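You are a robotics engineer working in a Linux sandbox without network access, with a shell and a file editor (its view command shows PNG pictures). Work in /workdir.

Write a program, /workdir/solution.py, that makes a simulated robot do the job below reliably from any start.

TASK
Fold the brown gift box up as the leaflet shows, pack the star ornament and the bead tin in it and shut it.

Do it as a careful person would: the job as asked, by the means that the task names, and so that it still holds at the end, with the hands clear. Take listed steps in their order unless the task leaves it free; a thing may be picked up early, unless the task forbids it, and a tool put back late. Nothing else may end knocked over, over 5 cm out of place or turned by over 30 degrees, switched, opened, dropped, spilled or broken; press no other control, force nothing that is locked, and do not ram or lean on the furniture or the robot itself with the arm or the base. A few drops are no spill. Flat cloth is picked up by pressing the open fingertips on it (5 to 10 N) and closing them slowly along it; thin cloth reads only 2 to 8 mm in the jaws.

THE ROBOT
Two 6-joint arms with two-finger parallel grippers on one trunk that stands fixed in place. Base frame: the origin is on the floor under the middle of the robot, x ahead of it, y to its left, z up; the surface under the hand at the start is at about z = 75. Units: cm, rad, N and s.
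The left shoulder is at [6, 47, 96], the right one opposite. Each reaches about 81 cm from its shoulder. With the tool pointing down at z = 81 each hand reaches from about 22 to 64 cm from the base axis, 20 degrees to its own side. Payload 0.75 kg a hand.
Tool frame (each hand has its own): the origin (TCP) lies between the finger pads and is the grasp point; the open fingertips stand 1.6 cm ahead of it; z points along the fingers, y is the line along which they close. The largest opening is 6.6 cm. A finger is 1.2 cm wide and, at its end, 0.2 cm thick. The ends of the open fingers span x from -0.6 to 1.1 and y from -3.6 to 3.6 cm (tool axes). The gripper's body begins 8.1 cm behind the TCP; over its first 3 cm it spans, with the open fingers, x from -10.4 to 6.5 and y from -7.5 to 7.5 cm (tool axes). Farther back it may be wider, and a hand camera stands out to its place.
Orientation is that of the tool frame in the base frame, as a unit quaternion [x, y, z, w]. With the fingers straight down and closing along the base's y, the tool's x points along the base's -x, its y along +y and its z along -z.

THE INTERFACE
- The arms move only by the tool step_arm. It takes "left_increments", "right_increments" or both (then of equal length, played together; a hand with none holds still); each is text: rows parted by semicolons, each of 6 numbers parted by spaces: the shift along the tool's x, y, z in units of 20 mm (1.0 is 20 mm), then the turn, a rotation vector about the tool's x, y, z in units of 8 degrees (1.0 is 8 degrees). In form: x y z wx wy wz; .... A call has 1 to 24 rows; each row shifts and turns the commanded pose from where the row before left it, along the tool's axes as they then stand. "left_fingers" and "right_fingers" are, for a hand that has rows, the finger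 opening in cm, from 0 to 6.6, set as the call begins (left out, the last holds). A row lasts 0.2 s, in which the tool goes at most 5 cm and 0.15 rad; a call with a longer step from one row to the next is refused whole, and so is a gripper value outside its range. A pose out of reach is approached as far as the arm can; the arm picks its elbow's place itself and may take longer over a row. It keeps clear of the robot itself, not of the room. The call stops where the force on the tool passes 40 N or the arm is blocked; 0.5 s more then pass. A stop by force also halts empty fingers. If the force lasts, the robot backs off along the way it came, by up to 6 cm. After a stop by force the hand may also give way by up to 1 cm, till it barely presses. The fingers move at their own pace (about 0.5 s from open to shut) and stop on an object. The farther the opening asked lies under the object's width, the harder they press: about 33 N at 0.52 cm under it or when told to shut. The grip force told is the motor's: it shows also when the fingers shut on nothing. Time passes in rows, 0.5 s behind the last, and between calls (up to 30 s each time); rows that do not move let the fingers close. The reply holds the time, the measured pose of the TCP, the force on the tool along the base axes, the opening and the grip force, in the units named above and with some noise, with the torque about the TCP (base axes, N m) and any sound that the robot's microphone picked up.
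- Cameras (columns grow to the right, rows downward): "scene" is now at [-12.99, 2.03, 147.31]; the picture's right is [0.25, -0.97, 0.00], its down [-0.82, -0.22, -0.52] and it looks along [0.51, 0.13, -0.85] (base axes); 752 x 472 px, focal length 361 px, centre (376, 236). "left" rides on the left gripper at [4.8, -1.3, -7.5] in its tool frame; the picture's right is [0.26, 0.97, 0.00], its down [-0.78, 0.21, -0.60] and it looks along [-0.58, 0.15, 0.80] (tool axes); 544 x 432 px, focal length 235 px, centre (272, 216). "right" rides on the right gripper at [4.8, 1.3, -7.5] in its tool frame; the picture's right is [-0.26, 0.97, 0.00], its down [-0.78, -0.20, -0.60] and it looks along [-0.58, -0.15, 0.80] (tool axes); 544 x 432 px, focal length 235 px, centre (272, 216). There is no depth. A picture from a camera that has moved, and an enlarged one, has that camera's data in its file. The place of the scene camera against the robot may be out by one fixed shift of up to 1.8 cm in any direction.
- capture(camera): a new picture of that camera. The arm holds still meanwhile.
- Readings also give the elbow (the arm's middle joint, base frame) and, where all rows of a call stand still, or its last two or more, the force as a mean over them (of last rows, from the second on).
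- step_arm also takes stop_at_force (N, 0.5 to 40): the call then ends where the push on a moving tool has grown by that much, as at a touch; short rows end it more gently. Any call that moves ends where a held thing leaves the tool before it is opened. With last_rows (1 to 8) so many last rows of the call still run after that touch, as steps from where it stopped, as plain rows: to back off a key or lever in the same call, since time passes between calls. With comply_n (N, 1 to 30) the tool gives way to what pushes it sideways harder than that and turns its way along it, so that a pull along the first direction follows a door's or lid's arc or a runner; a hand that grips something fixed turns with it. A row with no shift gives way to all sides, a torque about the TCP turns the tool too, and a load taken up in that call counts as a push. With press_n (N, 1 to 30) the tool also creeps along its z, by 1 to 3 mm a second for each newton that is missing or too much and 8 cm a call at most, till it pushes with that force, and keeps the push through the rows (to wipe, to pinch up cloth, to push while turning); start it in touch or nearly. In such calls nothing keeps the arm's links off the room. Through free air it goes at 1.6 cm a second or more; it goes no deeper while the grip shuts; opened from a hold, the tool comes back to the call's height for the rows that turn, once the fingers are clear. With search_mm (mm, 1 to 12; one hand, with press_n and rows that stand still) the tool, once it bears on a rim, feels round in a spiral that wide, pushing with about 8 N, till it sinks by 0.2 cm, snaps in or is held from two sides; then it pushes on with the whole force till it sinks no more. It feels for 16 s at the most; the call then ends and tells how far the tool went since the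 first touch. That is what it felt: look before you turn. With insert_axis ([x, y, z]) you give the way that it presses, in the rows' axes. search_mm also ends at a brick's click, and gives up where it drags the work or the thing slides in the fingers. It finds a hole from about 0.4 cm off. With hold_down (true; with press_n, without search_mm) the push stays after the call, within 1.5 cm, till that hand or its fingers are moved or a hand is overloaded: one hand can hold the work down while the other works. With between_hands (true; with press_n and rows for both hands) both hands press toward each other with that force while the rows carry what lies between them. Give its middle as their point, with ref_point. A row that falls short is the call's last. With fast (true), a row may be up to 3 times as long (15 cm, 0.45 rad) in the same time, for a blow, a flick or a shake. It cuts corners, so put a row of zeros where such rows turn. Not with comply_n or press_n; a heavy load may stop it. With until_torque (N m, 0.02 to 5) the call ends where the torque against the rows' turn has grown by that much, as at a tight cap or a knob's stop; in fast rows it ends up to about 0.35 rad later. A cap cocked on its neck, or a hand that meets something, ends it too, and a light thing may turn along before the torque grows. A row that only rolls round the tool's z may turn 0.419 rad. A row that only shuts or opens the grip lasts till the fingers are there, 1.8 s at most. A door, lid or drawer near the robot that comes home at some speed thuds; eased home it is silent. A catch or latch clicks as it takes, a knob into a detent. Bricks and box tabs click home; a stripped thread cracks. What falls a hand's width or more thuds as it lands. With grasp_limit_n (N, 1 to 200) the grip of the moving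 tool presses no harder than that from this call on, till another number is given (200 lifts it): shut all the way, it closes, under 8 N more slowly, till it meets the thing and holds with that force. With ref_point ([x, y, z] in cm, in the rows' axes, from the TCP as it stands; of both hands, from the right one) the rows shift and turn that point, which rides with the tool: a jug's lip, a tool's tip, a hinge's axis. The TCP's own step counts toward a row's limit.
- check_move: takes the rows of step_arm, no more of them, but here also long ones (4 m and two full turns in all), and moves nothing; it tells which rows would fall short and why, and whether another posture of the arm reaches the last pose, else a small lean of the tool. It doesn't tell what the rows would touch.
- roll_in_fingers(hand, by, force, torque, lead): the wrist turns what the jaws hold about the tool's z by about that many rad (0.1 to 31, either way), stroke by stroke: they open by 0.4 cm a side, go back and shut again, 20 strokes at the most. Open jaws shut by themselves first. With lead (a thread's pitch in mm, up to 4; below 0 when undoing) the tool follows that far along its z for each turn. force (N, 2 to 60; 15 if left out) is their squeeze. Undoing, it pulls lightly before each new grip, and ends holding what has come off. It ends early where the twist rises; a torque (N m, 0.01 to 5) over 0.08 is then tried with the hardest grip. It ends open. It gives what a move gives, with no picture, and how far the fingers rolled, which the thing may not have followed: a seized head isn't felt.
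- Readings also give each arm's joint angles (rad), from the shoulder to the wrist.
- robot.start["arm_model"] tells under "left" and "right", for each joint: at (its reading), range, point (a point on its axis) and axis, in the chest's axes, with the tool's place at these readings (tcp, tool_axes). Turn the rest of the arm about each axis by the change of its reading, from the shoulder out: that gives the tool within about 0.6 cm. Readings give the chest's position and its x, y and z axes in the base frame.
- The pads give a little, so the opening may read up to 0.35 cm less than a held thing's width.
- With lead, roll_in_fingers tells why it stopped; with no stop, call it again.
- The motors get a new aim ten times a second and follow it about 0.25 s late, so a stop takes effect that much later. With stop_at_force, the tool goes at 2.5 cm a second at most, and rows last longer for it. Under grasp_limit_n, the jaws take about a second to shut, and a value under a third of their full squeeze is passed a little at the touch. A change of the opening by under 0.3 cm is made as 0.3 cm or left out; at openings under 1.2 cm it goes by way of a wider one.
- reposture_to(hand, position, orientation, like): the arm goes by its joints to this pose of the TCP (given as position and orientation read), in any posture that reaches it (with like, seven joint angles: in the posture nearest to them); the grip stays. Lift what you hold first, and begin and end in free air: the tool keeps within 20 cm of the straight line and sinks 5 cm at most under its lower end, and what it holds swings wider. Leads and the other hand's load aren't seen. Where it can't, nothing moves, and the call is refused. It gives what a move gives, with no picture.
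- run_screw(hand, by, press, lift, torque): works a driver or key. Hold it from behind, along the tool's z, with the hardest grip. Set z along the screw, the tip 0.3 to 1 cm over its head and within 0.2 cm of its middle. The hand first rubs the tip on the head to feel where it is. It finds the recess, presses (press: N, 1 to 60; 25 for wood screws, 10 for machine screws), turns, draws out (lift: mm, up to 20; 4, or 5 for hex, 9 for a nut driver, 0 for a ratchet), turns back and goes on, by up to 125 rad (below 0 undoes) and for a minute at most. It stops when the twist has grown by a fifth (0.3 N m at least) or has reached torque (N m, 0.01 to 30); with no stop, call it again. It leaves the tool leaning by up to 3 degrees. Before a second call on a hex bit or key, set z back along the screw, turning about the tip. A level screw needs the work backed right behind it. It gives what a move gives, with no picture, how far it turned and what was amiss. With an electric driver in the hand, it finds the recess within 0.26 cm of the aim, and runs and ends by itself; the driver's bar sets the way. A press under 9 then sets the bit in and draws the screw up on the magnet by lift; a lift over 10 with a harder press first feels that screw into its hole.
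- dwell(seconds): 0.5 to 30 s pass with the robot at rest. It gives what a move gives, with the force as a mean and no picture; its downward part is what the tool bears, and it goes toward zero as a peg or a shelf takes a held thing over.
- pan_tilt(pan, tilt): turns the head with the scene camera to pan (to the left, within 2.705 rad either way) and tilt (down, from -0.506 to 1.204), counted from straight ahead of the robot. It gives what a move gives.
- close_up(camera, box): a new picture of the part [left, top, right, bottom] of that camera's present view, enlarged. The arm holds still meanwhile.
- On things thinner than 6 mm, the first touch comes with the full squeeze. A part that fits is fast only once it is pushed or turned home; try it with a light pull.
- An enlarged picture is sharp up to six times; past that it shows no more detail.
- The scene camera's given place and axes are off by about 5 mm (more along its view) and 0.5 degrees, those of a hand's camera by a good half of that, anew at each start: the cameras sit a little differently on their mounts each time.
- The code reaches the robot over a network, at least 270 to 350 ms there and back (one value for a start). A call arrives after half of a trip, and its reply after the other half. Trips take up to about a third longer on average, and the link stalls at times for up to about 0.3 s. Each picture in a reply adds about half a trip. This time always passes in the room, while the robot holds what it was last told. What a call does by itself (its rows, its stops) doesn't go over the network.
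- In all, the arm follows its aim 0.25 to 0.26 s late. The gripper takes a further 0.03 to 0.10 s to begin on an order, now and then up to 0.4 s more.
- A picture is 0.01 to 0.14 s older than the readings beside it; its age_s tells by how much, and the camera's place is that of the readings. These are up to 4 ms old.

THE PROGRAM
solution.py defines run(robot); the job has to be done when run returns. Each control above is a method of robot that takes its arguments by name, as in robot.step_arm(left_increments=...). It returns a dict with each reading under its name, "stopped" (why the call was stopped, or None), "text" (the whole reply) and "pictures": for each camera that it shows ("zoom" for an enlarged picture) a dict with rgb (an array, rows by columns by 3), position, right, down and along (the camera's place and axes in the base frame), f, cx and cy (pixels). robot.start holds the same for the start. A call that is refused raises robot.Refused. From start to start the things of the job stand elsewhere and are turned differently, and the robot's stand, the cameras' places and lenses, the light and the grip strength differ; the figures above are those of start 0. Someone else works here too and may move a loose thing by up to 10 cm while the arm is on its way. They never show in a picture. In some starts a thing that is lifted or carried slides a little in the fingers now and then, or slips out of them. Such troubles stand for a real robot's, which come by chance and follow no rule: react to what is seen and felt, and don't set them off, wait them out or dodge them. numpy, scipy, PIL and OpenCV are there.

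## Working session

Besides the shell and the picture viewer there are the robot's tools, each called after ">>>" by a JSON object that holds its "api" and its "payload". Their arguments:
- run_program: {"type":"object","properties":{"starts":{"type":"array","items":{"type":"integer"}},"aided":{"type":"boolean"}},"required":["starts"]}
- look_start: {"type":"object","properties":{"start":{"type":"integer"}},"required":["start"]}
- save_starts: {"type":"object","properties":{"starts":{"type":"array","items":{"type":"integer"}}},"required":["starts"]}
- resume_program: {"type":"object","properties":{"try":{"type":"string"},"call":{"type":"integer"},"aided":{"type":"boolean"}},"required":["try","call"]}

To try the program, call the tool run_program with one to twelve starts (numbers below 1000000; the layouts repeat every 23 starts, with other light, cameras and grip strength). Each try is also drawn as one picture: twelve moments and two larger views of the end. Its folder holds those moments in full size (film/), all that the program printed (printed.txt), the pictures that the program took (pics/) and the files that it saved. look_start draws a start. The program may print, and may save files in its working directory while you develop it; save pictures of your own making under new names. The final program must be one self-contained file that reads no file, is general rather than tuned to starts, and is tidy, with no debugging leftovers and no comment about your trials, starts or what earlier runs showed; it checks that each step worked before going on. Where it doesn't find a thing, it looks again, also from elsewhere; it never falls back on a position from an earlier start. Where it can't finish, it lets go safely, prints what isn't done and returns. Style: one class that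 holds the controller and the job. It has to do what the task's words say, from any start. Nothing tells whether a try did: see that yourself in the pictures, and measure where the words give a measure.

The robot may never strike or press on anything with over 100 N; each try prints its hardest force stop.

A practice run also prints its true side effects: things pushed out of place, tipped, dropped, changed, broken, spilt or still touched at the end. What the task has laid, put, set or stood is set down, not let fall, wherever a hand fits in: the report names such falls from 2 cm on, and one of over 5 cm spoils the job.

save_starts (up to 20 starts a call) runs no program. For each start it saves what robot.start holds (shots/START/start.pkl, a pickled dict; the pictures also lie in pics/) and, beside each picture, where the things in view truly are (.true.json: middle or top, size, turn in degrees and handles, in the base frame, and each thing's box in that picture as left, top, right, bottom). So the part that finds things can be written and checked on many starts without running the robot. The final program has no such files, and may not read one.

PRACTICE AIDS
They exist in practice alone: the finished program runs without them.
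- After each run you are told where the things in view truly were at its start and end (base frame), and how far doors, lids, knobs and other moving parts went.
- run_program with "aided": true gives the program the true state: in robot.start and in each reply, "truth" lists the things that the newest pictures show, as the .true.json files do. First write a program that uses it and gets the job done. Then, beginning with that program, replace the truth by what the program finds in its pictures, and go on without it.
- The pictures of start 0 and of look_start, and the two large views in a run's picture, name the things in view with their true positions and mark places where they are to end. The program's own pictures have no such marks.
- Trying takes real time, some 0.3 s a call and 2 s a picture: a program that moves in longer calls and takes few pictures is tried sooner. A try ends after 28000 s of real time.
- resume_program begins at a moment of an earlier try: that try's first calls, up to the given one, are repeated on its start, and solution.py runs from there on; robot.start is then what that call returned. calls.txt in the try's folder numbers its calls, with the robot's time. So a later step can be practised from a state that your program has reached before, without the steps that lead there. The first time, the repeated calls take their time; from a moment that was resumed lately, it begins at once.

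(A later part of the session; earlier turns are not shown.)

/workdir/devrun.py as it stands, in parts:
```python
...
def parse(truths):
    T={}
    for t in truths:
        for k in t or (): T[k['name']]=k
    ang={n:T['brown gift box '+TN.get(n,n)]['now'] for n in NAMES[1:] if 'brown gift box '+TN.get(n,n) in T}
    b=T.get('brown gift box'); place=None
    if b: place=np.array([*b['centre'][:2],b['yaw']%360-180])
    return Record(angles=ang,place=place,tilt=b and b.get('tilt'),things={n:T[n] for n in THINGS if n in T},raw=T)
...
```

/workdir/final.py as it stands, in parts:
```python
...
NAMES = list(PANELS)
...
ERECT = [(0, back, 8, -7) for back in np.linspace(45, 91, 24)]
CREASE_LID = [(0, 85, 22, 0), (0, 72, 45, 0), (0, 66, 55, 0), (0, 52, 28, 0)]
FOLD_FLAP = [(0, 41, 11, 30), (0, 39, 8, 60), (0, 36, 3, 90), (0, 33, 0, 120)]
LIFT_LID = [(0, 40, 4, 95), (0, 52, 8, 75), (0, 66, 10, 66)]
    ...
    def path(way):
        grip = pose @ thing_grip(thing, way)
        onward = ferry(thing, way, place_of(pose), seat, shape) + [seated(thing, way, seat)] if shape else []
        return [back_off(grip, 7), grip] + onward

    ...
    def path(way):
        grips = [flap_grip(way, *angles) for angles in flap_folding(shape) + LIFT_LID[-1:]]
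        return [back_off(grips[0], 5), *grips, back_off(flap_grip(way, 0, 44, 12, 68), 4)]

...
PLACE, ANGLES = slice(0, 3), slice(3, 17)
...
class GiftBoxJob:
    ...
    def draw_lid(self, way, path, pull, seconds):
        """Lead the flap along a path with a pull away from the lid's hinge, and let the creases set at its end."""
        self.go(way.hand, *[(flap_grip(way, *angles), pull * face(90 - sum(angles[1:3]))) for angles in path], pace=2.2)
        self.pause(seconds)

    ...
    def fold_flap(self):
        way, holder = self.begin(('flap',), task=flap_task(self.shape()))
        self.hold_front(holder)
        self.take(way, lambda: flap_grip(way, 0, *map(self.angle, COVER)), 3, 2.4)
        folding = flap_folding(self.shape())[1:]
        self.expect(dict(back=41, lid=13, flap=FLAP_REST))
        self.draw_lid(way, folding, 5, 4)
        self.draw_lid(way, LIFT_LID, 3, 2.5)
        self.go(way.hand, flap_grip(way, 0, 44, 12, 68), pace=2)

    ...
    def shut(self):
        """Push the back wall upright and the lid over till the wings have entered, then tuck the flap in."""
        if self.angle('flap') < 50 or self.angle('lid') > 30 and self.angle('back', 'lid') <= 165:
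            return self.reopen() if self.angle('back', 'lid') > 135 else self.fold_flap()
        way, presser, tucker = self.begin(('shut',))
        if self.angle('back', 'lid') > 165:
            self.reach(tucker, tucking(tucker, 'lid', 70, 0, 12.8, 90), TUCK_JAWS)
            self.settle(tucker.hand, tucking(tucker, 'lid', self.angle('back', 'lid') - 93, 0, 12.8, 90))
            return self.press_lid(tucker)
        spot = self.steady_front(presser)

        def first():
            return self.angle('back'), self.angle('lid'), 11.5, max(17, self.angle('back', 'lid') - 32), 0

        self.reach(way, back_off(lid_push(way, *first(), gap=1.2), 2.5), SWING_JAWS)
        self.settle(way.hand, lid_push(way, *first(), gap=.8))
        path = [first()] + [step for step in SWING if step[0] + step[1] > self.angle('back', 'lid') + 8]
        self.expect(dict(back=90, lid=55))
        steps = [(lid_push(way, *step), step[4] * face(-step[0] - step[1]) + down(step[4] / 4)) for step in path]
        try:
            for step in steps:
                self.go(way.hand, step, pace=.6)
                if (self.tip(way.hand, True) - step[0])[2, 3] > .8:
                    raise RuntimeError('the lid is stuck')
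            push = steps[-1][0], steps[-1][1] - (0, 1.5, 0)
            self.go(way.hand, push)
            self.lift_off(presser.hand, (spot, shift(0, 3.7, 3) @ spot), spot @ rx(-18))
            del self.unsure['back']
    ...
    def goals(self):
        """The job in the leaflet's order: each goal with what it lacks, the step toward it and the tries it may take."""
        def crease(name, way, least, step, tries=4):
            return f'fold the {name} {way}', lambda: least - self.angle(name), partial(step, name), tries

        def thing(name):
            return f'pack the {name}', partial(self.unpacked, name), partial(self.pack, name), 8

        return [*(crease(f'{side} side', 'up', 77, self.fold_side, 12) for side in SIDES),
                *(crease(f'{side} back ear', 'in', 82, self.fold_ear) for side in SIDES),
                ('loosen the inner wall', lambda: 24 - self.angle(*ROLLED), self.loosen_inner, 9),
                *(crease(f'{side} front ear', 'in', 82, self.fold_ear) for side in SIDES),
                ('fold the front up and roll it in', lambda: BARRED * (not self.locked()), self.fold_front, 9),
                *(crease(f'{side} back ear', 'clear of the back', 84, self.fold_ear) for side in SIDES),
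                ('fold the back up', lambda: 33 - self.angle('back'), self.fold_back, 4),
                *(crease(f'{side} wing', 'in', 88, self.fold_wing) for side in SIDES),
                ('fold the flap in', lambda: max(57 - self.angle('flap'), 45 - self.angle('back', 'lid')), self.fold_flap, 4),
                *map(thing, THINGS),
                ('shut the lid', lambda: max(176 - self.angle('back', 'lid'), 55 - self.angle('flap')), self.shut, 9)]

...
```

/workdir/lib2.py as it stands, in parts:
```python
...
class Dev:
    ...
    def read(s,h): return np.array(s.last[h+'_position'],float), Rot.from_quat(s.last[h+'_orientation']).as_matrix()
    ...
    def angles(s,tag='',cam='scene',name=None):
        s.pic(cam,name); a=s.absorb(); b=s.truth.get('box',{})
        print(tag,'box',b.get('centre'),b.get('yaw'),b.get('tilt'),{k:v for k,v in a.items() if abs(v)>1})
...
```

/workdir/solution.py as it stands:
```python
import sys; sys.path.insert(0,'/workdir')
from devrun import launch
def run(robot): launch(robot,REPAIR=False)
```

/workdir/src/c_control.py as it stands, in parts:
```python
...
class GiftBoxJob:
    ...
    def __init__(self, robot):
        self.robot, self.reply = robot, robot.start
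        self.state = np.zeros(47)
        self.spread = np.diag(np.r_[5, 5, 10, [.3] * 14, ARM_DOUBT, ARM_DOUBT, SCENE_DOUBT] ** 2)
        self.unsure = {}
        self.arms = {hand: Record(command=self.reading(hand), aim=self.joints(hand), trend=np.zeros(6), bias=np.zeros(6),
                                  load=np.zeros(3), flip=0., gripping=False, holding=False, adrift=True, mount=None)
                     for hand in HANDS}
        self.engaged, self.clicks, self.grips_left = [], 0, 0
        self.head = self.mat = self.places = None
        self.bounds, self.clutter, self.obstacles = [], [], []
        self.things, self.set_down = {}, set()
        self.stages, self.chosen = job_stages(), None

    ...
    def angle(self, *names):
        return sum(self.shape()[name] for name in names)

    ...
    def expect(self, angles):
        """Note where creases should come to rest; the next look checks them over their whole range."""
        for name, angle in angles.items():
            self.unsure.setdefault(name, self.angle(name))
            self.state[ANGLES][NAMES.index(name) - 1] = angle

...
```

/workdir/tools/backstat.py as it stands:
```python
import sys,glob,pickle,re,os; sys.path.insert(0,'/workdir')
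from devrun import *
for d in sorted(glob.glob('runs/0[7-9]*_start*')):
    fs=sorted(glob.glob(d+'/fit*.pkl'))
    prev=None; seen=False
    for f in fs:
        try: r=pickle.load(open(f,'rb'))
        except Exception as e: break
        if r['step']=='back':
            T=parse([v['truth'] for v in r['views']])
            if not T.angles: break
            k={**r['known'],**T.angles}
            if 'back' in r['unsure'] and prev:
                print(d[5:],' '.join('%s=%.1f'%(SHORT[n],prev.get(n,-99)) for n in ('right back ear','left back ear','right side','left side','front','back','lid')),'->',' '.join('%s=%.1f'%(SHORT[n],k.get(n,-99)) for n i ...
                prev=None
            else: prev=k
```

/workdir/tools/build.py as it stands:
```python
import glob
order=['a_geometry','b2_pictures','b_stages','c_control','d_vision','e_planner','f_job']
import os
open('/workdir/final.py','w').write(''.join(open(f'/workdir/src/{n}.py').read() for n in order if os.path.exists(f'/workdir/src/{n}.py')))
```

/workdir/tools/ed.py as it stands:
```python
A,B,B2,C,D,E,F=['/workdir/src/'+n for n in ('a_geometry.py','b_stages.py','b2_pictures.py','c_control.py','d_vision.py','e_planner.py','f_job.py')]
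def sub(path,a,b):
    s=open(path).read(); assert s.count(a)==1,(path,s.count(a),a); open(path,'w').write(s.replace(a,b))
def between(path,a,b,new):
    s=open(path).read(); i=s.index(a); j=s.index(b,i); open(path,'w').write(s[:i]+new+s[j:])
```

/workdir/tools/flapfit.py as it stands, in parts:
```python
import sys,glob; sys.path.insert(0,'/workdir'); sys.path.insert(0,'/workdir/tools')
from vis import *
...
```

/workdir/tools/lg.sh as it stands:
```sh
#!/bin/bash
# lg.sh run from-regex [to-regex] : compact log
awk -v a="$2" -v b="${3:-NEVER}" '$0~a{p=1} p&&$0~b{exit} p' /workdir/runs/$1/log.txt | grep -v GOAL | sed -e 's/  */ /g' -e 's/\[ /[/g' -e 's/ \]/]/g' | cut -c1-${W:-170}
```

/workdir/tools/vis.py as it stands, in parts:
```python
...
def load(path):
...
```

```bash
cd /workdir; cp final.py old/final_106.py; sed -i "s#runs/0\[7-9\]\*_start\*#runs/%s_start*'%sys.argv[1]+'#" tools/backstat.py; python tools/backstat.py 106; grep -h anchor runs/106_*/log.txt | cut -c1-130; python tools/sum.py 106 6 | cut -c1-260
```

```text
106_start248 Rb=84.6 Lb=85.9 Rs=90.5 Ls=90.6 front=89.4 back=-0.1 lid=0.0 -> back=44.2 lid=32.2 flap=-0.3 Rb=86.8 Lb=87.2
106_start249 Rb=86.8 Lb=85.9 Rs=90.4 Ls=90.8 front=89.5 back=-0.0 lid=-0.4 -> back=-0.0 lid=32.0 flap=-0.8 Rb=87.0 Lb=87.3
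106_start258 Rb=85.3 Lb=85.9 Rs=91.3 Ls=90.2 front=89.5 back=-0.1 lid=0.1 -> back=-0.1 lid=22.5 flap=0.0 Rb=87.3 Lb=86.6
106_start260 Rb=85.7 Lb=86.1 Rs=90.4 Ls=89.4 front=89.4 back=-0.2 lid=-0.0 -> back=-0.2 lid=31.3 flap=-0.7 Rb=85.7 Lb=86.2
106_start261 Rb=86.3 Lb=86.3 Rs=90.7 Ls=91.2 front=89.5 back=-0.1 lid=-0.0 -> back=-0.1 lid=32.5 flap=-0.7 Rb=87.3 Lb=87.3
106_start262 Rb=86.6 Lb=86.3 Rs=91.3 Ls=89.4 front=89.4 back=-0.1 lid=-0.0 -> back=44.5 lid=31.3 flap=-0.8 Rb=87.8 Lb=86.4
[2 4s] anchor left moved [-0.2  0.2 -0.2] bias [ 0.  -1.7  1.4  0.  -1.9  0. ]
[4 10s] anchor right moved [-0.  -0.3 -0.1] bias [-5.3 -1.3  3.   0.  -2.6 -7.2]
[2 4s] anchor left moved [-0.2  0.  -0.2] bias [ 2.6 -1.2  1.2  0.  -2.8  4.2]
[4 11s] anchor right moved [-0.2 -0.3 -0.1] bias [-8.  -1.5  3.4  0.  -3.2 -8. ]
[382 880s] anchor left moved [-0.1  0.1 -0.2] bias [ 5.4  1.4  7.9 -2.2 -4.2  7. ]
[384 887s] anchor right moved [-0.4 -0.1 -0.2] bias [ -6.4  -7.6   9.6  -3.3 -11.2  -0.2]
[595 1353s] anchor left moved [-0.1  0.2 -0.2] bias [ 1.9  5.7  4.7 -1.4 -0.5  9.4]
[596 1354s] anchor right moved [-0. -0. -0.] bias [-0.   9.7  7.6 -1.7  1.3 -0.6]
[2 4s] anchor left moved [-0.2  0.1 -0.3] bias [ 0.4  0.  -0.7  0.  -0.9  2. ]
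[4 10s] anchor right moved [-0.  -0.2 -0.1] bias [-8.  -1.4  4.4  0.  -2.6 -8. ]
[52 146s] anchor left moved [ 0.  0. -0.] bias [-1.5  7.   7.4  0.4 -1.4 -0.8]
[54 153s] anchor right moved [-0.1 -0.2 -0.2] bias [-4.8  7.7  9.2  9.9 -1.2 -3.5]
[578 1304s] anchor left moved [-0.1  0.  -0. ] bias [ 2.1  2.5 10.7 -0.1 -4.9  6.3]
[579 1305s] anchor right moved [-0.  -0.  -0.1] bias [-2.2  4.6 15.5  0.5 -3.  -0.2]
[2 4s] anchor left moved [-0.2  0.1 -0.1] bias [ 2.7  0.5  2.5  0.  -3.1  5.2]
[4 10s] anchor right moved [ 0.  -0.1 -0.2] bias [-8.  -3.9  4.1  0.  -2.1 -8. ]
[129 308s] anchor left moved [-0.1  0.  -0.1] bias [-1.5  7.2  5.7  1.5  2.2  0.4]
[131 314s] anchor right moved [-0.2 -0.2 -0.1] bias [ -8.2   1.7  18.9   9.6  -8.  -10.6]
[2 4s] anchor left moved [-0.2  0.1 -0.1] bias [ 2.2 -2.2  2.2  0.  -2.5  4. ]
[4 10s] anchor right moved [-0.2 -0.1 -0.1] bias [-7.7 -0.1  2.5  0.  -2.3 -7.2]
[2 4s] anchor left moved [-0.2  0.1 -0.1] bias [ 2.  -2.3  2.4  0.  -2.2  2.1]
[4 10s] anchor right moved [-0.2 -0.2 -0.2] bias [-5.6 -2.2  4.   0.  -2.2 -7.4]
[120 293s] anchor left moved [-0.1  0.  -0. ] bias [-0.9 11.6  9.   0.8  2.1 -0.8]
[122 299s] anchor right moved [-0.1 -0.2 -0.1] bias [-4.9  5.7 15.2  7.9 -3.5 -1.4]
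== 106_start248 [651 1464s] END real 1272 hauls 9
   rside(77,78,56,42,5) lside(76,55) looseinner(24,8) front(20,20,20) rwing(87,0) shutlid
     [7 11s] fit 1 s 0s true [ 44.8 -3. -21. ] perr [ 1.5 -0.3 0.5] | 
== 106_start249 [681 1496s] END real 1302 hauls 9
   rside(77,55,42,0) lside(77,56,41,3) looseinner(24,6) front(20,20,20) packbeadtin(20,20) shutlid
     376 870s TEXT right hand out of reach, approached as far as the arm can: row 2 (row 2: the arm would meet the robots body; 
     376 870s TROUBLE fold the front up and roll it in a move fell short @ fold_front, roll_front, press_tabs, go, play, play, send, send
     591 1345s TROUBLE pack the bead tin stopped in row 6 (left hand): the held thing left the tool; the commanded pose is now the measured one @ pack, go,
== 106_start258 [689 1481s] END real 1295 hauls 10
   rside(77,53,2) lside(78,78,59,43) looseinner(24,14) front(20,20,20) packstarornam(20,20) shutlid
     574 1297s TROUBLE pack the star ornament stopped in row 1 (left hand): the held thing left the tool; the commanded pose is now the measured one @ pack
== 106_start260 [762 1679s] END real 1362 hauls 11
   rside(78,77,78,77,69,52,3) lside(77,56,40,1) looseinner(24,9) front(20,20,20) shutlid
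     [7 12s] fit 1 s 0s true [ 46.9 4.2 -34. ] perr [ 0.5 -1.7 -0.2] | 
     [762 1679s] fit 80 slr 9s true [41.2 8.4 7. ] perr [ 0.3 -0.2 0.4] | front=89(-3) back=88(+2) lid=93(-5) flap=86(-20) Lb=89(-4) Lw=90(+3)
== 106_start261 [635 1375s] END real 1243 hauls 9
   rside(77,58,43) lside(76,58,43) looseinner(24,5) front(20,20,20) shutlid
     [635 1375s] fit 70 slr 10s true [36. 2.9 0. ] perr [-0.3 -0.3 0.3] | front=89(-3) back=88(+2) lid=93(-6) flap=86(-22) Rb=90(-4) Lb=90(-4) Lw=89(+3)
== 106_start262 [800 1778s] END real 1487 hauls 10
   rside(77,77,77,79,73,55,3) lside(77,79,79,79,79,74,57,43,2) looseinner(23,6) front(20,20,20) shutlid
```

```bash
cd /workdir; for r in 083 095 099; do python tools/sum.py $r 0 | grep rside | sed -E 's/ (front|rback|lback).*//' | tr '\n' ';' | tr -s ' '; echo; done; grep -hE "flap=6|flap=5" runs/106_*/log.txt | grep slr | cut -d'|' -f2 | head -12; W=170 tools/lg.sh 106_start262 "BEGIN pinch left" "BEGIN bend left" | head -5; awk '/BEGIN pinch left/{f=1} /BEGIN ear/{f=0} f' runs/106_start262/log.txt | cut -c1-150 | head -90
```

```text
 rside(77,74,55,41,2) lside(77,78,78,76,67,52) looseinner(24,5); rside(77,55,41,1) lside(77,54) looseinner(24,7); rside(77,56,42,1) lside(78,79,69,53) looseinner(24,8); rside(77,57,42,3) lside(77,78,71,53) looseinner(24,9); rside(77,71); rside(77,77,78,79,77,55) lside(78,79,79,71,55) looseinner(23,6); rside(77,78,69,52) lside(77,59,42,2) looseinner(24,8); rside(77,57,40) lside(77,57,42,0) looseinner(23,12); rside(78,56,41,0) lside(77,57,40,3) looseinner(23,11); rside(77,58,43) lside(77,54) looseinner(24,8) rfrontear(84,1); rside(77,56,42,3) lside(77,73,56,41) looseinner(24,11); rside(77,55) lside(77,58,42,2) looseinner(23,6);
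 rside(77,58,43,1) lside(77,71,56,41) looseinner(23,11); rside(77,54) lside(77,56,40,3) looseinner(24,5); rside(77,72,54) lside(77,56,41) looseinner(24,9); rside(77,58,42,2) lside(77,79,79,79,79,60,45,2) looseinner(23,7); rside(77,54) lside(78,55) looseinner(24,7); rside(77,55,41,1) lside(77,71,56,42,0) looseinner(23,13) lfrontear(82,0); rside(77,77,73,54) lside(77,79,79,78,70,53) looseinner(24,6); rside(77,54) lside(78,55,40) looseinner(24,8) lfrontear(82,1); rside(77,55,42) lside(77,58,41) looseinner(23,5); rside(77,56,41,3) lside(76,73,55,53) looseinner(24,11); rside(77,58,42,2) lside(77,59,44,0) looseinner(24,12); rside(77,55,40) lside(77,58,41,0) looseinner(23,9);
 rside(77,57,43,5) lside(76,54) looseinner(24,9); rside(77,55) lside(78,68,52) looseinner(23,7); rside(77,78,76,54) lside(79,61,45,0) looseinner(24,7);
 lid=27(+1) flap=64(+0)
 back=33(-3) lid=27(+3) flap=64(+1) Lf=90(+7)
 back=36(-2) lid=22(+2) flap=66(+5) Rf=90(+3)
 back=31(-1) lid=27(+1) flap=65(+5)
 back=32(-0) lid=26(+1) flap=66(+0)
 lid=27(+1) flap=64(+0)
[138 336s] BEGIN pinch left side [44.9 -5.1 -37.] cost 0.5 ['right 3 7.5 180']
[141 342s] fit 18 rs 0s true [45.2 -5.3 -37.] perr [-0.3 0.2 -0.1] | 
[143 345s] move r op 6.58/0 r-2.2 tip [10.37 -2.97 1.24] miss [0. 0. -0.] F [0 0 -2]
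[144 348s] move r op 6.54/0 r-6.9 tip [10.34 -3.28 0.28] miss [0. -0.3 -0.2] F [0 4 18]
[145 350s] move r op 6.54/0 r1.9 tip [10.31 -3.15 0.22] miss [-0. -0.1 -0.1] F [1 1 22]
[138 336s] BEGIN pinch left side [ 44.9  -5.1 -37. ] cost 0.5 ['right 3 7.5 180']
[141 342s] fit 18 rs 0s true [ 45.2  -5.3 -37. ] perr [-0.3  0.2 -0.1]  | 
[143 345s]   move r op 6.58/0 r-2.2 tip [10.37 -2.97  1.24] miss [ 0.  0. -0.] F [ 0  0 -2]
[144 348s]   move r op 6.54/0 r-6.9 tip [10.34 -3.28  0.28] miss [ 0.  -0.3 -0.2] F [ 0  4 18]
[145 350s]   move r op 6.54/0 r1.9 tip [10.31 -3.15  0.22] miss [-0.  -0.1 -0.1] F [ 1  1 22]
[146 351s]   move r op 6.58/0 r-1.9 tip [10.34 -3.16  0.01] miss [ 0.  -0.2  0. ] F [ 0 -3 24]
[147 353s]   move r op 5.68/5 r-2.2 tip [10.24 -3.21  0.04] miss [ 0.3 -0.2  0. ] F [ 2  3 21]
[148 358s]   move r op 4.28/0 r40.2 tip [ 8.9  -3.2   1.61] miss [-0.3 -0.2 -0.5] F [ 1  0 23]
[150 364s]   move r op 4.18/0 r40.4 tip [ 8.93 -3.3   3.14] miss [-0.3 -0.3 -0.3] F [ 0  2 -2]
[152 366s] lying pinch left side right True 0.97 of 17 [ 45.3  -5.6 -37. ] 0
[155 372s] fit 19 sr 0s true [ 45.3  -5.6 -37. ] perr [-0.3  0.2 -0. ]  | Rw=0(+3) Ls=0(-2)
[155 372s] GOAL fold the left side up lack 79 real 396
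[156 372s] BEGIN pinch left side [ 45.   -5.4 -37. ] cost 1.9 ['right 6 0 180']
[159 380s] fit 20 rs 0s true [ 45.3  -5.6 -37. ] perr [-0.3  0.2 -0. ]  | 
[161 383s]   move r op 6.58/0 r-2.1 tip [10.28 -6.11  0.99] miss [-0.1 -0.1 -0.1] F [ 2  5 -2]
[162 385s]   move r op 6.53/0 r-6.8 tip [10.27 -6.41  0.25] miss [-0.  -0.4 -0.1] F [-1 -1 19]
[163 388s]   move r op 6.54/0 r1.8 tip [10.2  -6.26  0.19] miss [-0.1 -0.3 -0.1] F [ 2  3 18]
[164 389s]   move r op 6.56/0 r-2.1 tip [10.22 -6.28 -0.05] miss [-0.1 -0.3 -0. ] F [-2 -4 23]
[165 392s]   move r op 5.73/4 r-2.4 tip [10.36 -6.31 -0.03] miss [ 0.5 -0.3 -0. ] F [ 2  0 18]
[166 396s]   move r op 4.15/0 r39.8 tip [ 9.04 -6.3   1.55] miss [-0.3 -0.3 -0.6] F [ 1  0 21]
[168 402s]   move r op 4.03/0 r40.3 tip [ 9.16 -6.24  3.35] miss [-0.2 -0.2 -0.1] F [ 1  3 -3]
[170 404s] lying pinch left side right True 0.87 of 17 [ 45.6  -6.  -37. ] 0
[173 410s] fit 21 sr 0s true [ 45.6  -6.  -37. ] perr [-0.3  0.2 -0.4]  | Ls=0(-2)
[173 410s] GOAL fold the left side up lack 79 real 421
[174 410s] BEGIN pinch left side [ 45.3  -5.8 -37.4] cost 3.5 ['right 0 15 180']
[177 418s] fit 22 rs 0s true [ 45.6  -6.  -37. ] perr [-0.3  0.2 -0.3]  | 
[179 423s]   move r op 6.54/0 r-6.8 tip [10.2  -0.16  0.49] miss [-0.1 -0.2 -0. ] F [-1  2 21]
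[180 426s]   move r op 6.56/0 r1.3 tip [10.11 -0.14  0.41] miss [-0.2 -0.1 -0.1] F [ 2  4 18]
[181 427s]   move r op 6.60/0 r-2.0 tip [10.16 -0.15  0.21] miss [-0.2 -0.2 -0. ] F [-2 -4 25]
[182 429s]   move r op 5.81/5 r-2.0 tip [10.13 -0.25  0.21] miss [ 0.2 -0.2 -0. ] F [ 3  3 21]
[183 434s]   move r op 4.06/0 r39.9 tip [ 8.64 -0.23  1.7 ] miss [-0.6 -0.2 -0.6] F [ 0  1 23]
[185 440s]   move r op 3.94/0 r40.6 tip [ 8.8  -0.26  3.2 ] miss [-0.4 -0.3 -0.4] F [ 0  2 -2]
[187 442s] lying pinch left side right True 1.00 of 11 [ 45.8  -6.4 -38. ] 0
[190 448s] fit 23 sr 0s true [ 45.8  -6.4 -38. ] perr [-0.3  0.2  0.6]  | Ls=0(-2)
[190 448s] GOAL fold the left side up lack 79 real 445
[194 457s] fit 24 rs 0s true [ 45.8  -6.4 -38. ] perr [-0.3  0.2  0.6]  | 
[196 460s]   move r op 2.40/0 r-9.7 tip [-8.78 -0.25  5.62] miss [-0.1 -0.2 -0.2] F [-1  3 -2]
[197 461s]   move r op 2.40/0 r-9.7 tip [-8.67  0.04  5.93] miss [-0.   0.   0.1] F [ 0  1 -2]
[198 462s]   move r op 2.40/0 r-9.9 tip [-8.11  0.    3.22] miss [0.1 0.  0.1] F [0 0 0]
[199 464s]   move r op 0.19/33 r-10.1 tip [-8.06 -0.18  3.01] miss [ 0.1 -0.2 -0.1] F [ 0 -6  1]
[200 467s]   move r op 0.19/33 r-10.1 tip [-13.82  -1.59   2.96] miss [ 0.2 -0.1 -0.1] F [0 0 2]
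[200 467s] haul right [ 45.5  -6.2 -37.4] -> [ 41.   -2.  -22.5]
[204 475s] fit 25 sr 0s true [ 41.4  -2.3 -23. ] perr [-0.3  0.2  0.2]  | 
[204 475s] BEGIN pinch left side [ 41.1  -2.1 -22.8] cost 2.6 ['right 6 0 180']
[207 481s] fit 26 rs 0s true [ 41.4  -2.3 -23. ] perr [-0.3  0.2  0.1]  | 
[209 484s]   move r op 6.60/0 r-1.7 tip [10.23 -6.15  0.94] miss [-0.1 -0.1 -0.1] F [ 2  5 -2]
[210 485s]   move r op 6.60/0 r-2.1 tip [10.25 -5.83  1.07] miss [-0.1  0.2  0. ] F [-3 -5  1]
[211 486s]   move r op 6.60/0 r-2.4 tip [10.15 -6.09  0.8 ] miss [-0.2 -0.1 -0.3] F [ 3  7 -2]
[212 489s]   move r op 6.54/0 r-6.9 tip [10.24 -6.23  0.27] miss [-0.1 -0.2 -0.1] F [ 0  2 21]
[213 492s]   move r op 6.56/0 r1.8 tip [10.16 -6.17  0.21] miss [-0.2 -0.2 -0.1] F [ 3  4 20]
[214 493s]   move r op 6.58/0 r-2.3 tip [10.2 -6.2  0. ] miss [-0.1 -0.2  0. ] F [-3 -4 24]
[215 495s]   move r op 5.81/5 r-2.3 tip [10.18 -6.29 -0.  ] miss [ 0.3 -0.3  0. ] F [ 5  3 18]
[216 499s]   move r op 4.23/0 r39.9 tip [ 8.87 -6.26  1.6 ] miss [-0.5 -0.3 -0.5] F [ 1  2 21]
[218 505s]   move r op 4.11/0 r40.2 tip [ 8.94 -6.22  3.18] miss [-0.4 -0.2 -0.3] F [ 0  3 -2]
[220 507s] lying pinch left side right True 0.97 of 19 [ 41.6  -2.5 -23. ] 0
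[223 514s] fit 27 sr 0s true [ 41.6  -2.5 -23. ] perr [-0.2  0.1  0. ]  | Rw=0(+3) Ls=0(-2)
[223 514s] GOAL fold the left side up lack 79 real 488
[227 522s] fit 28 rs 0s true [ 41.6  -2.5 -23. ] perr [-0.2  0.1  0.1]  | Rw=0(+3)
[229 525s]   move r op 2.41/0 r-10.3 tip [-8.7  -0.18  5.65] miss [ 0.  -0.2 -0.2] F [-1 -5  0]
[230 526s]   move r op 2.41/0 r-10.5 tip [-8.58  0.3   6.22] miss [0.1 0.3 0.4] F [ 0  6 -1]
[231 528s]   move r op 2.41/0 r-10.8 tip [-8.78 -0.34  5.55] miss [-0.1 -0.3 -0.3] F [0 0 2]
[232 529s]   move r op 2.41/0 r-10.6 tip [-8.19 -0.11  3.07] miss [ 0.  -0.1 -0. ] F [0 1 0]
[233 530s]   move r op 0.19/34 r-10.6 tip [-8.21 -0.27  2.88] miss [-0.  -0.3 -0.2] F [ 0 -4  2]
[234 534s]   move r op 0.19/33 r-10.5 tip [-13.14  -6.4    2.9 ] miss [-0.1 -0.1 -0.2] F [-1  2  3]
[234 534s] haul right [ 41.4  -2.4 -22.9] -> [35.  -2.   7.5]
[238 541s] fit 29 sr 0s true [35.1 -1.9  7. ] perr [-0.2  0.1  0.7]  | 
[238 541s] BEGIN pinch left side [34.9 -1.8  7.7] cost 0.8 ['left -6 -7.5 0']
[241 548s] fit 30 ls 0s true [35.1 -1.9  7. ] perr [-0.3  0.2  0.6]  | 
[243 551s]   move l op 6.60/0 r-2.3 tip [10.27  5.98  1.01] miss [-0.1 -0.  -0.1] F [ 1  0 -3]
[244 553s]   move l op 6.56/0 r-6.7 tip [10.29  6.22  0.18] miss [-0.   0.2 -0.3] F [ 0 -1 19]
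[245 556s]   move l op 6.56/0 r1.7 tip [10.41  6.15  0.17] miss [ 0.1  0.1 -0. ] F [ 3 -4 20]
[246 557s]   move l op 6.60/0 r-2.8 tip [10.43  6.12 -0.08] miss [0.1 0.1 0. ] F [-2  3 25]
[247 559s]   move l op 5.76/9 r-2.9 tip [10.1   6.15 -0.09] miss [ 0.2  0.1 -0. ] F [ 3 -2 23]
[248 564s]   move l op 4.18/0 r39.3 tip [8.91 6.35 1.35] miss [-0.4  0.3 -0.7] F [-3  1 23]
[250 569s]   move l op 4.05/0 r39.9 tip [9.09 6.02 3.08] miss [-0.2  0.  -0.3] F [ 1 -3 -3]
[252 572s] lying pinch left side left True 0.59 of 39 [35.3 -1.9  7. ] 0
[255 578s] fit 31 sl 1s true [35.3 -1.9  7. ] perr [-0.3  0.2  0.2]  | Ls=5(-2)
[255 578s] GOAL fold the left side up lack 74 real 532
[255 578s] BEGIN pinch left side [35.  -1.7  7.2] cost 0.9 ['left -6 -7.5 0']
[258 585s] fit 32 ls 1s true [35.3 -1.9  7. ] perr [-0.3  0.2  0.3]  | 
[260 589s]   move l op 6.54/0 r-2.4 tip [10.21  5.9   1.59] miss [-0.1 -0.1  0.1] F [ 0  1 -2]
[261 590s]   move l op 6.54/0 r-1.8 tip [10.41  5.92  1.43] miss [ 0.1 -0.1 -0.1] F [ 5 -6 -2]
[262 592s]   move l op 6.49/0 r-6.7 tip [10.33  6.18  0.15] miss [ 0.   0.2 -0.3] F [ 0 -1 20]
[263 595s]   move l op 6.53/0 r2.0 tip [10.42  6.06  0.18] miss [ 0.1  0.1 -0. ] F [ 4 -4 20]
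[264 596s]   move l op 6.53/0 r-2.0 tip [10.44  6.05 -0.03] miss [0.1 0.  0. ] F [-1  1 23]
[265 598s]   move l op 5.75/10 r-2.0 tip [10.04  6.05 -0.01] miss [0.1 0.  0. ] F [ 1 -1 18]
[266 603s]   move l op 4.74/10 r40.1 tip [9.68 6.7  1.59] miss [ 0.4  0.7 -0.5] F [ 2 -1 21]
[268 609s]   move l op 4.78/0 r40.4 tip [9.16 6.19 3.24] miss [-0.1  0.2 -0.1] F [ 0 -2 -2]
[270 611s] lying pinch left side left True 0.60 of 38 [35.  -1.9  9. ] 0
[273 618s] fit 33 sl 1s true [35.  -1.9  9. ] perr [-0.3  0.2  0.2]  | Ls=23(-4)
```

```bash
cd /workdir; cat > tools/lidstat.py <<'EOF'
import sys,glob,pickle,re,os; sys.path.insert(0,'/workdir')
from devrun import *
for d in sorted(sum((glob.glob('runs/%s_start*'%a) for a in sys.argv[1:]),[])):
    out={}
    for f in sorted(glob.glob(d+'/fit*.pkl')):
        r=pickle.load(open(f,'rb'))
        if r['step'] in('back','flap') and 'back' in r['unsure']:
            T=parse([v['truth'] for v in r['views']]); e=dict(zip(NAMES[1:],r['after'][ANGLES]))
            out[r['step']]='%s (%.0f,%.0f) est(%.0f,%.0f)'%(r['step'],T.angles.get('back',-1),T.angles.get('lid',-1),e['back'],e['lid'])
    print(d[5:],*out.values())
EOF
python tools/lidstat.py 083 095 106
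```

```text
083_start100 back (-1,17) est(39,18) flap (-1,17) est(38,18)
083_start101 back (41,16) est(42,15) flap (-1,16) est(40,18)
083_start109 back (41,20) est(43,18) flap (36,20) est(35,21)
083_start110 back (41,17) est(41,16) flap (-1,18) est(39,19)
083_start111
083_start114 back (42,21) est(42,20) flap (37,17) est(36,19)
083_start115 back (39,14) est(38,15) flap (-1,14) est(40,16)
083_start116 back (41,20) est(42,18) flap (37,20) est(36,21)
083_start129 back (38,12) est(39,10) flap (41,11) est(40,11)
083_start130 back (42,20) est(43,18) flap (36,20) est(37,19)
083_start131 back (-1,9) est(41,7) flap (42,2) est(40,4)
083_start97 back (-1,20) est(43,18) flap (38,19) est(38,18)
095_start231 back (40,16) est(41,15) flap (35,25) est(34,25)
095_start232 back (42,24) est(43,24) flap (35,26) est(34,26)
095_start234 back (39,12) est(41,10) flap (36,24) est(35,25)
095_start235 back (-1,17) est(40,18) flap (-1,24) est(33,26)
095_start236 back (-1,16) est(40,15) flap (-1,27) est(32,28)
095_start241 back (41,21) est(41,21) flap (37,22) est(37,22)
095_start242 back (-1,27) est(44,26) flap (30,30) est(32,27)
095_start243 back (41,20) est(43,17) flap (38,19) est(38,20)
095_start244 back (42,22) est(43,20) flap (36,24) est(36,24)
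095_start245 back (43,32) est(44,30) flap (36,24) est(35,24)
095_start246 back (40,19) est(42,17) flap (37,24) est(36,24)
095_start247 back (41,22) est(42,21) flap (32,28) est(31,29)
106_start248 back (44,32) est(44,32) flap (-1,27) est(31,28)
106_start249 back (-1,32) est(45,30) flap (33,27) est(30,30)
106_start258 back (-1,22) est(42,22) flap (36,22) est(35,24)
106_start260 back (-1,31) est(44,30) flap (31,27) est(30,28)
106_start261 back (-1,32) est(46,31) flap (32,26) est(32,27)
106_start262 back (44,31) est(46,29) flap (-1,27) est(31,29)
```

```bash
cd /workdir; python - <<'EOF'
import sys; sys.path.insert(0,'/workdir/tools')
from ed import *
sub(B,"CREASE_LID = [(0, 85, 22, 0), (0, 72, 45, 0), (0, 66, 55, 0), (0, 52, 28, 0)]","CREASE_LID = [(0, 85, 22, 0), (0, 74, 41, 0), (0, 69, 49, 0), (0, 52, 26, 0)]")
sub(F,"self.draw_lid(way, LIFT_LID, 3, 2.5)\n","self.draw_lid(way, LIFT_LID, 4, 2.5)\n        self.swung = False\n")
sub(F,"if self.angle('flap') < 50 or self.angle('lid') > 30 and self.angle('back', 'lid') <= 165:","if self.angle('flap') < 50 or self.swung and self.angle('lid') > 30 and self.angle('back', 'lid') <= 165:")
sub(F,"        self.expect(dict(back=90, lid=55))\n","        self.expect(dict(back=90, lid=55))\n        self.swung = True\n")
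sub(C,"self.engaged, self.clicks, self.grips_left = [], 0, 0","self.engaged, self.clicks, self.grips_left, self.swung = [], 0, 0, False")
sub(F,"'up', 77, self.fold_side, 12)","'up', 77, self.fold_side, 18)")
sub(F,"self.loosen_inner, 9)","self.loosen_inner, 12)")
EOF
python tools/build.py; cat src/b2_pictures.py; sed -n 140,215p src/a_geometry.py
```

```text
# ---------------------------------------------------------------------------- pictures

# The outlines of the open fingers' ends in the right hand's picture, and the middles of their tips in the tool frame.
FINGER_OUTLINES = np.array([[(150, 211), (191, 185), (200, 203), (192, 245)], [(385, 149), (342, 146), (342, 168), (362, 206)]], float)
FINGER_TIPS = np.array([(.38, -3.33, 1.6), (.38, 3.33, 1.6)])


def ramp(values, zero, one):
    return np.clip((values - zero) / (one - zero), 0, 1)


def develop(camera, picture):
    """A picture's geometry, and maps of its brightness and of the colours that matter."""
    rgb = cv2.GaussianBlur(picture['rgb'].astype(np.float32), (0, 0), .7) + 4
    red, green, blue = np.moveaxis(np.log(rgb), -1, 0)
    warm, yellow = red - green, red - blue
    grey = ramp(np.abs(warm), .24, .16) * ramp(np.abs(yellow), .3, .2)
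    robot = cv2.morphologyEx(((grey > .5) | (rgb.max(-1) < 36)).astype(np.uint8), cv2.MORPH_OPEN, np.ones((5, 5)))
    pose = shift(*picture['position'])
    pose[:3, :3] = np.column_stack([picture[axis] for axis in ('right', 'down', 'along')])
    return Record(camera=camera, pose=pose, focus=picture['f'], centre=np.array([picture['cx'], picture['cy']]) - .5,
                  size=rgb.shape[1::-1], light=rgb.mean(-1), warmth=rgb[..., 0] - rgb[..., 1],
                  card=ramp(yellow, .18, .28) * ramp(warm, -.08, .02) * ramp(warm, .55, .42),
                  green=ramp(warm, -.14, -.26) * ramp(green - blue, -.05, .05),
                  silver=grey * ramp(rgb.mean(-1), 70, 105), red=ramp(warm, .4, .6) * ramp(green - blue, .45, .3),
                  open=1 - cv2.dilate(robot, np.ones((7, 7))).astype(np.float32))


def project(view, to_camera, points):
    local = apply(to_camera, points)
    return view.centre + view.focus * local[..., :2] / np.maximum(local[..., 2:], .01)


def sample(image, seen):
    if not seen.size:
        return np.zeros(seen.shape[:-1], np.float32)
    flat = np.clip(seen, -9, 9999).astype(np.float32).reshape(len(seen), -1, 2)
    return cv2.remap(image, flat, None, cv2.INTER_LINEAR).reshape(seen.shape[:-1])


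def clip_near(outline, near=1.):
    """The part of a polygon that lies in front of the camera."""
    kept = []
    for a, b in zip(outline, np.roll(outline, -1, 0)):
        if a[2] > near:
            kept.append(a)
        if (a[2] > near) != (b[2] > near):
            kept.append(a + (b - a) * (near - a[2]) / (b[2] - a[2]))
    return np.array(kept)


def first_hit(frames, eye, points, own):
    """How far behind each point its line of sight first meets another panel than its own."""
    to_panel = inverse(frames)
    start, end = apply(to_panel, [eye]), apply(to_panel, points)
    part = (np.sign(start[..., 2]) * CARD / 2 - start[..., 2]) / (end[..., 2] - start[..., 2] + 1e-9)
    x, y = np.moveaxis((start + (end - start) * part[..., None])[..., None, :2], -1, 0)
    a, b = OUTLINES[:, None], np.roll(OUTLINES, -1, 1)[:, None]
    crossed = ((a[..., 1] > y) != (b[..., 1] > y)) & (
        x < a[..., 0] + (b[..., 0] - a[..., 0]) * (y - a[..., 1]) / (b[..., 1] - a[..., 1] + 1e-9))
    hit = (crossed.sum(-1) % 2 == 1) & (part > 0) & (np.arange(len(frames))[:, None] != own)
    return np.where(hit, (part - 1) * np.linalg.norm(points - eye, axis=1), np.inf).min(0)


def edge_scores(view, seen, bare, cut_face):
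    """How much each line of pixels looks like the outer edge of a piece of card.

    Against the mat the colour tells. Against other card only the shading does, at both rims of the cut face.
    """
    light, warmth, card, unmasked = (sample(image, seen).mean(-1) for image in (view.light, view.warmth, view.card, view.open))
    level = np.roll(light, 1, 1) + np.roll(light, -1, 1) + 20
    colour = np.maximum(0, (np.roll(warmth, 1, 1) - np.roll(warmth, -1, 1)) / level / .14)
    shade = np.abs(np.roll(light, 1, 1) - np.roll(light, -1, 1)) / level
    shade = shade ** 2 / (shade ** 2 + .03 ** 2) * (1 - np.minimum(colour, 1)) * np.roll(card, 2, 1)
    inner_rim = np.take_along_axis(shade, np.maximum(np.arange(shade.shape[1]) - cut_face, 0), 1)
    score = np.where(bare[:, None], np.maximum(colour, .3 * (shade + inner_rim)), .6 * (shade + inner_rim)) * (unmasked > .9)
    score[:, :3] = score[:, -1:] = 0
    return score


def camera_mount(view):
    """The pose of a hand's camera in the tool frame, from where it shows the open fingers."""
    mirror = 1 if view.camera == 'right' else -1
    along = unit(np.array([-.5765, -.153 * mirror, .8027]))
    down = unit(np.cross(along, (-.2565 * mirror, .9665, 0)))
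    mount = shift(4.82, 1.29 * mirror, -7.45)
    mount[:3, :3] = np.column_stack([np.cross(down, along), down, along])
    brightness, rows, sides = np.ascontiguousarray(np.log(view.light[:, ::mirror] + 6)), [], []
    for outline, tip in zip(FINGER_OUTLINES, FINGER_TIPS * (1, mirror, 1)):
        rim = np.linspace(outline[:-1], outline[1:], 14)[2:-2]
        normal = unit(np.diff(outline, axis=0))[:, ::-1] * (1, -1)
        normal *= np.sign(((rim[0] - outline.mean(0)) * normal).sum(1))[:, None]
        offset = np.zeros(2)
        for span, step in ((22, 1), (1, .2)):
            offsets = offset + grid(*[np.arange(-span, span + .01, step)] * 2)[:, None, None]
            contrast = sample(brightness, offsets + rim + 1.5 * normal) - sample(brightness, offsets + rim - 1.5 * normal)
            offset = offsets[np.clip(contrast, 0, 1.2).mean((1, 2)).argmax(), 0, 0]
        column, row = outline[1:3].mean(0) + offset
        seen = (np.array([column if mirror > 0 else view.size[0] - 1 - column, row]) - view.centre) / view.focus
        ray = unit(mount[:3, :3] @ np.r_[seen, 1])
        rows.append(np.eye(3) - np.outer(ray, ray))
        sides.append(rows[-1] @ tip)
    mount[:3, 3] += np.clip(np.linalg.solve(sum(rows), sum(sides)) - mount[:3, 3], -.7, .7)
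    return mount
    crank = np.degrees(CRANK)
    links = (shift(*SHOULDER[hand]) @ rz(q[0]), ry(q[1] + crank), shift(z=UPPER_ARM) @ ry(q[2] - crank),
             shift(z=FOREARM) @ rz(q[3]), ry(q[4]), rz(q[5]), shift(z=HAND_LENGTH))
    frames = [links[0]]
    for link in links[1:]:
        frames.append(frames[-1] @ link)
    return frames


def joint_axes(hand, joints):
    frames = forward(hand, joints)
    axes = [frame[:3, axis] for frame, axis in zip(frames, (2, 1, 1, 2, 1, 2))]
    return np.array([frame[:3, 3] for frame in frames[:6]]), np.array(axes)


def backward(hand, tool):
    """The joint angles for a tool pose, and by how much the arm could still stretch."""
    wrist = tool[..., :3, 3] - HAND_LENGTH * tool[..., :3, 2] - SHOULDER[hand]
    span = np.linalg.norm(wrist, axis=-1)
    slack = UPPER_ARM + FOREARM - span
    span = np.clip(span, 1, UPPER_ARM + FOREARM - 1e-6)
    slope = np.arctan2(np.hypot(wrist[..., 0], wrist[..., 1]), wrist[..., 2])
    upper = slope - np.arccos((UPPER_ARM ** 2 + span ** 2 - FOREARM ** 2) / (2 * UPPER_ARM * span))
    fore = slope + np.arccos((FOREARM ** 2 + span ** 2 - UPPER_ARM ** 2) / (2 * FOREARM * span))
    waist = np.arctan2(wrist[..., 1], wrist[..., 0])
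    x, y, z = np.moveaxis(tool[..., :3, :3], (-2, -1), (0, 1))
    x, y = np.cos(waist) * x + np.sin(waist) * y, np.cos(waist) * y - np.sin(waist) * x
    x, z = np.cos(fore) * x - np.sin(fore) * z, np.sin(fore) * x + np.cos(fore) * z
    return np.stack([waist, upper - CRANK, fore - upper + CRANK, np.arctan2(y[2], x[2]),
                     np.arccos(np.clip(z[2], -1, 1)), np.arctan2(z[1], -z[0])], -1), slack


def joint_margin(joints):
    """How far the joints are from their stops and the wrist from being straight; the elbow counts as slack."""
    margins = np.minimum(joints - JOINT_RANGE[:, 0], JOINT_RANGE[:, 1] - joints)
    return np.min([margins[..., joint] for joint in (0, 1, 3, 4, 5)], 0)


def increments(poses):
    """The rows of step_arm that lead from each pose to the next."""
    rows = (np.r_[(inverse(a) @ b)[:3, 3] / 2, np.degrees(rotation_between(a, b)) / 8] for a, b in zip(poses, poses[1:]))
    return ';'.join(' '.join(f'{number:.5f}' for number in row) for row in rows)


def hand_balls(opening):
    finger = FINGER + (0, opening / 2, 0, 0)
    return np.vstack([BODY, np.stack([finger, finger * (1, -1, 1, 1)], 1).reshape(-1, 4)])


def arm_balls(hand, tool, opening):
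    """The centres and radii of balls that enclose a hand and its forearm."""
    balls = hand_balls(opening)
    elbow, wrist = (frame[..., None, :3, 3] for frame in forward(hand, backward(hand, tool)[0])[2:4])
    forearm = wrist + (elbow - wrist) * np.linspace(.2, 1, 5)[:, None]
    return np.concatenate([forearm, apply(tool, balls[:, :3])], -2), np.r_[[FOREARM_RADIUS] * 5, balls[:, 3]]


def arm_gaps(mine, theirs):
    """The least gap between each of one arm's paths and each of the other's, both given as balls."""
    (centres, radii), (others, other_radii) = mine, theirs
    gaps = []
    for path in centres:
        distances = cdist(path.reshape(-1, 3), others.reshape(-1, 3)).reshape(path.shape[:2] + others.shape[:3])
        gaps.append(((distances.min(0) - radii[:, None, None, None]).min(0) - other_radii).min((1, 2)))
    return np.array(gaps)


# ---------------------------------------------------------------------------- the box

MAT_HEIGHT, CARD = 75., .3
TABLE = block((0, -199, 0), (199, 199, MAT_HEIGHT))
SIDES = {'right': -1, 'left': 1}


def box_panels():
    """Each panel has its hinge on its own x axis and runs out along y; `end` is the way of x toward its free end."""
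```

```bash
cd /workdir && python tools/build.py && cp final.py solution.py && wc solution.py && python -c "import ast;ast.parse(open('solution.py').read())" && grep -n "open(\|pickle\|truth" solution.py | head; ls runs | tail -8
```

```text
  2142  13206 114016 solution.py
2063:    def reopen(self):
2074:            return self.reopen() if self.angle('back', 'lid') > 135 else self.fold_flap()
104_start248
105_start248
106_start248
106_start249
106_start258
106_start260
106_start261
106_start262
```

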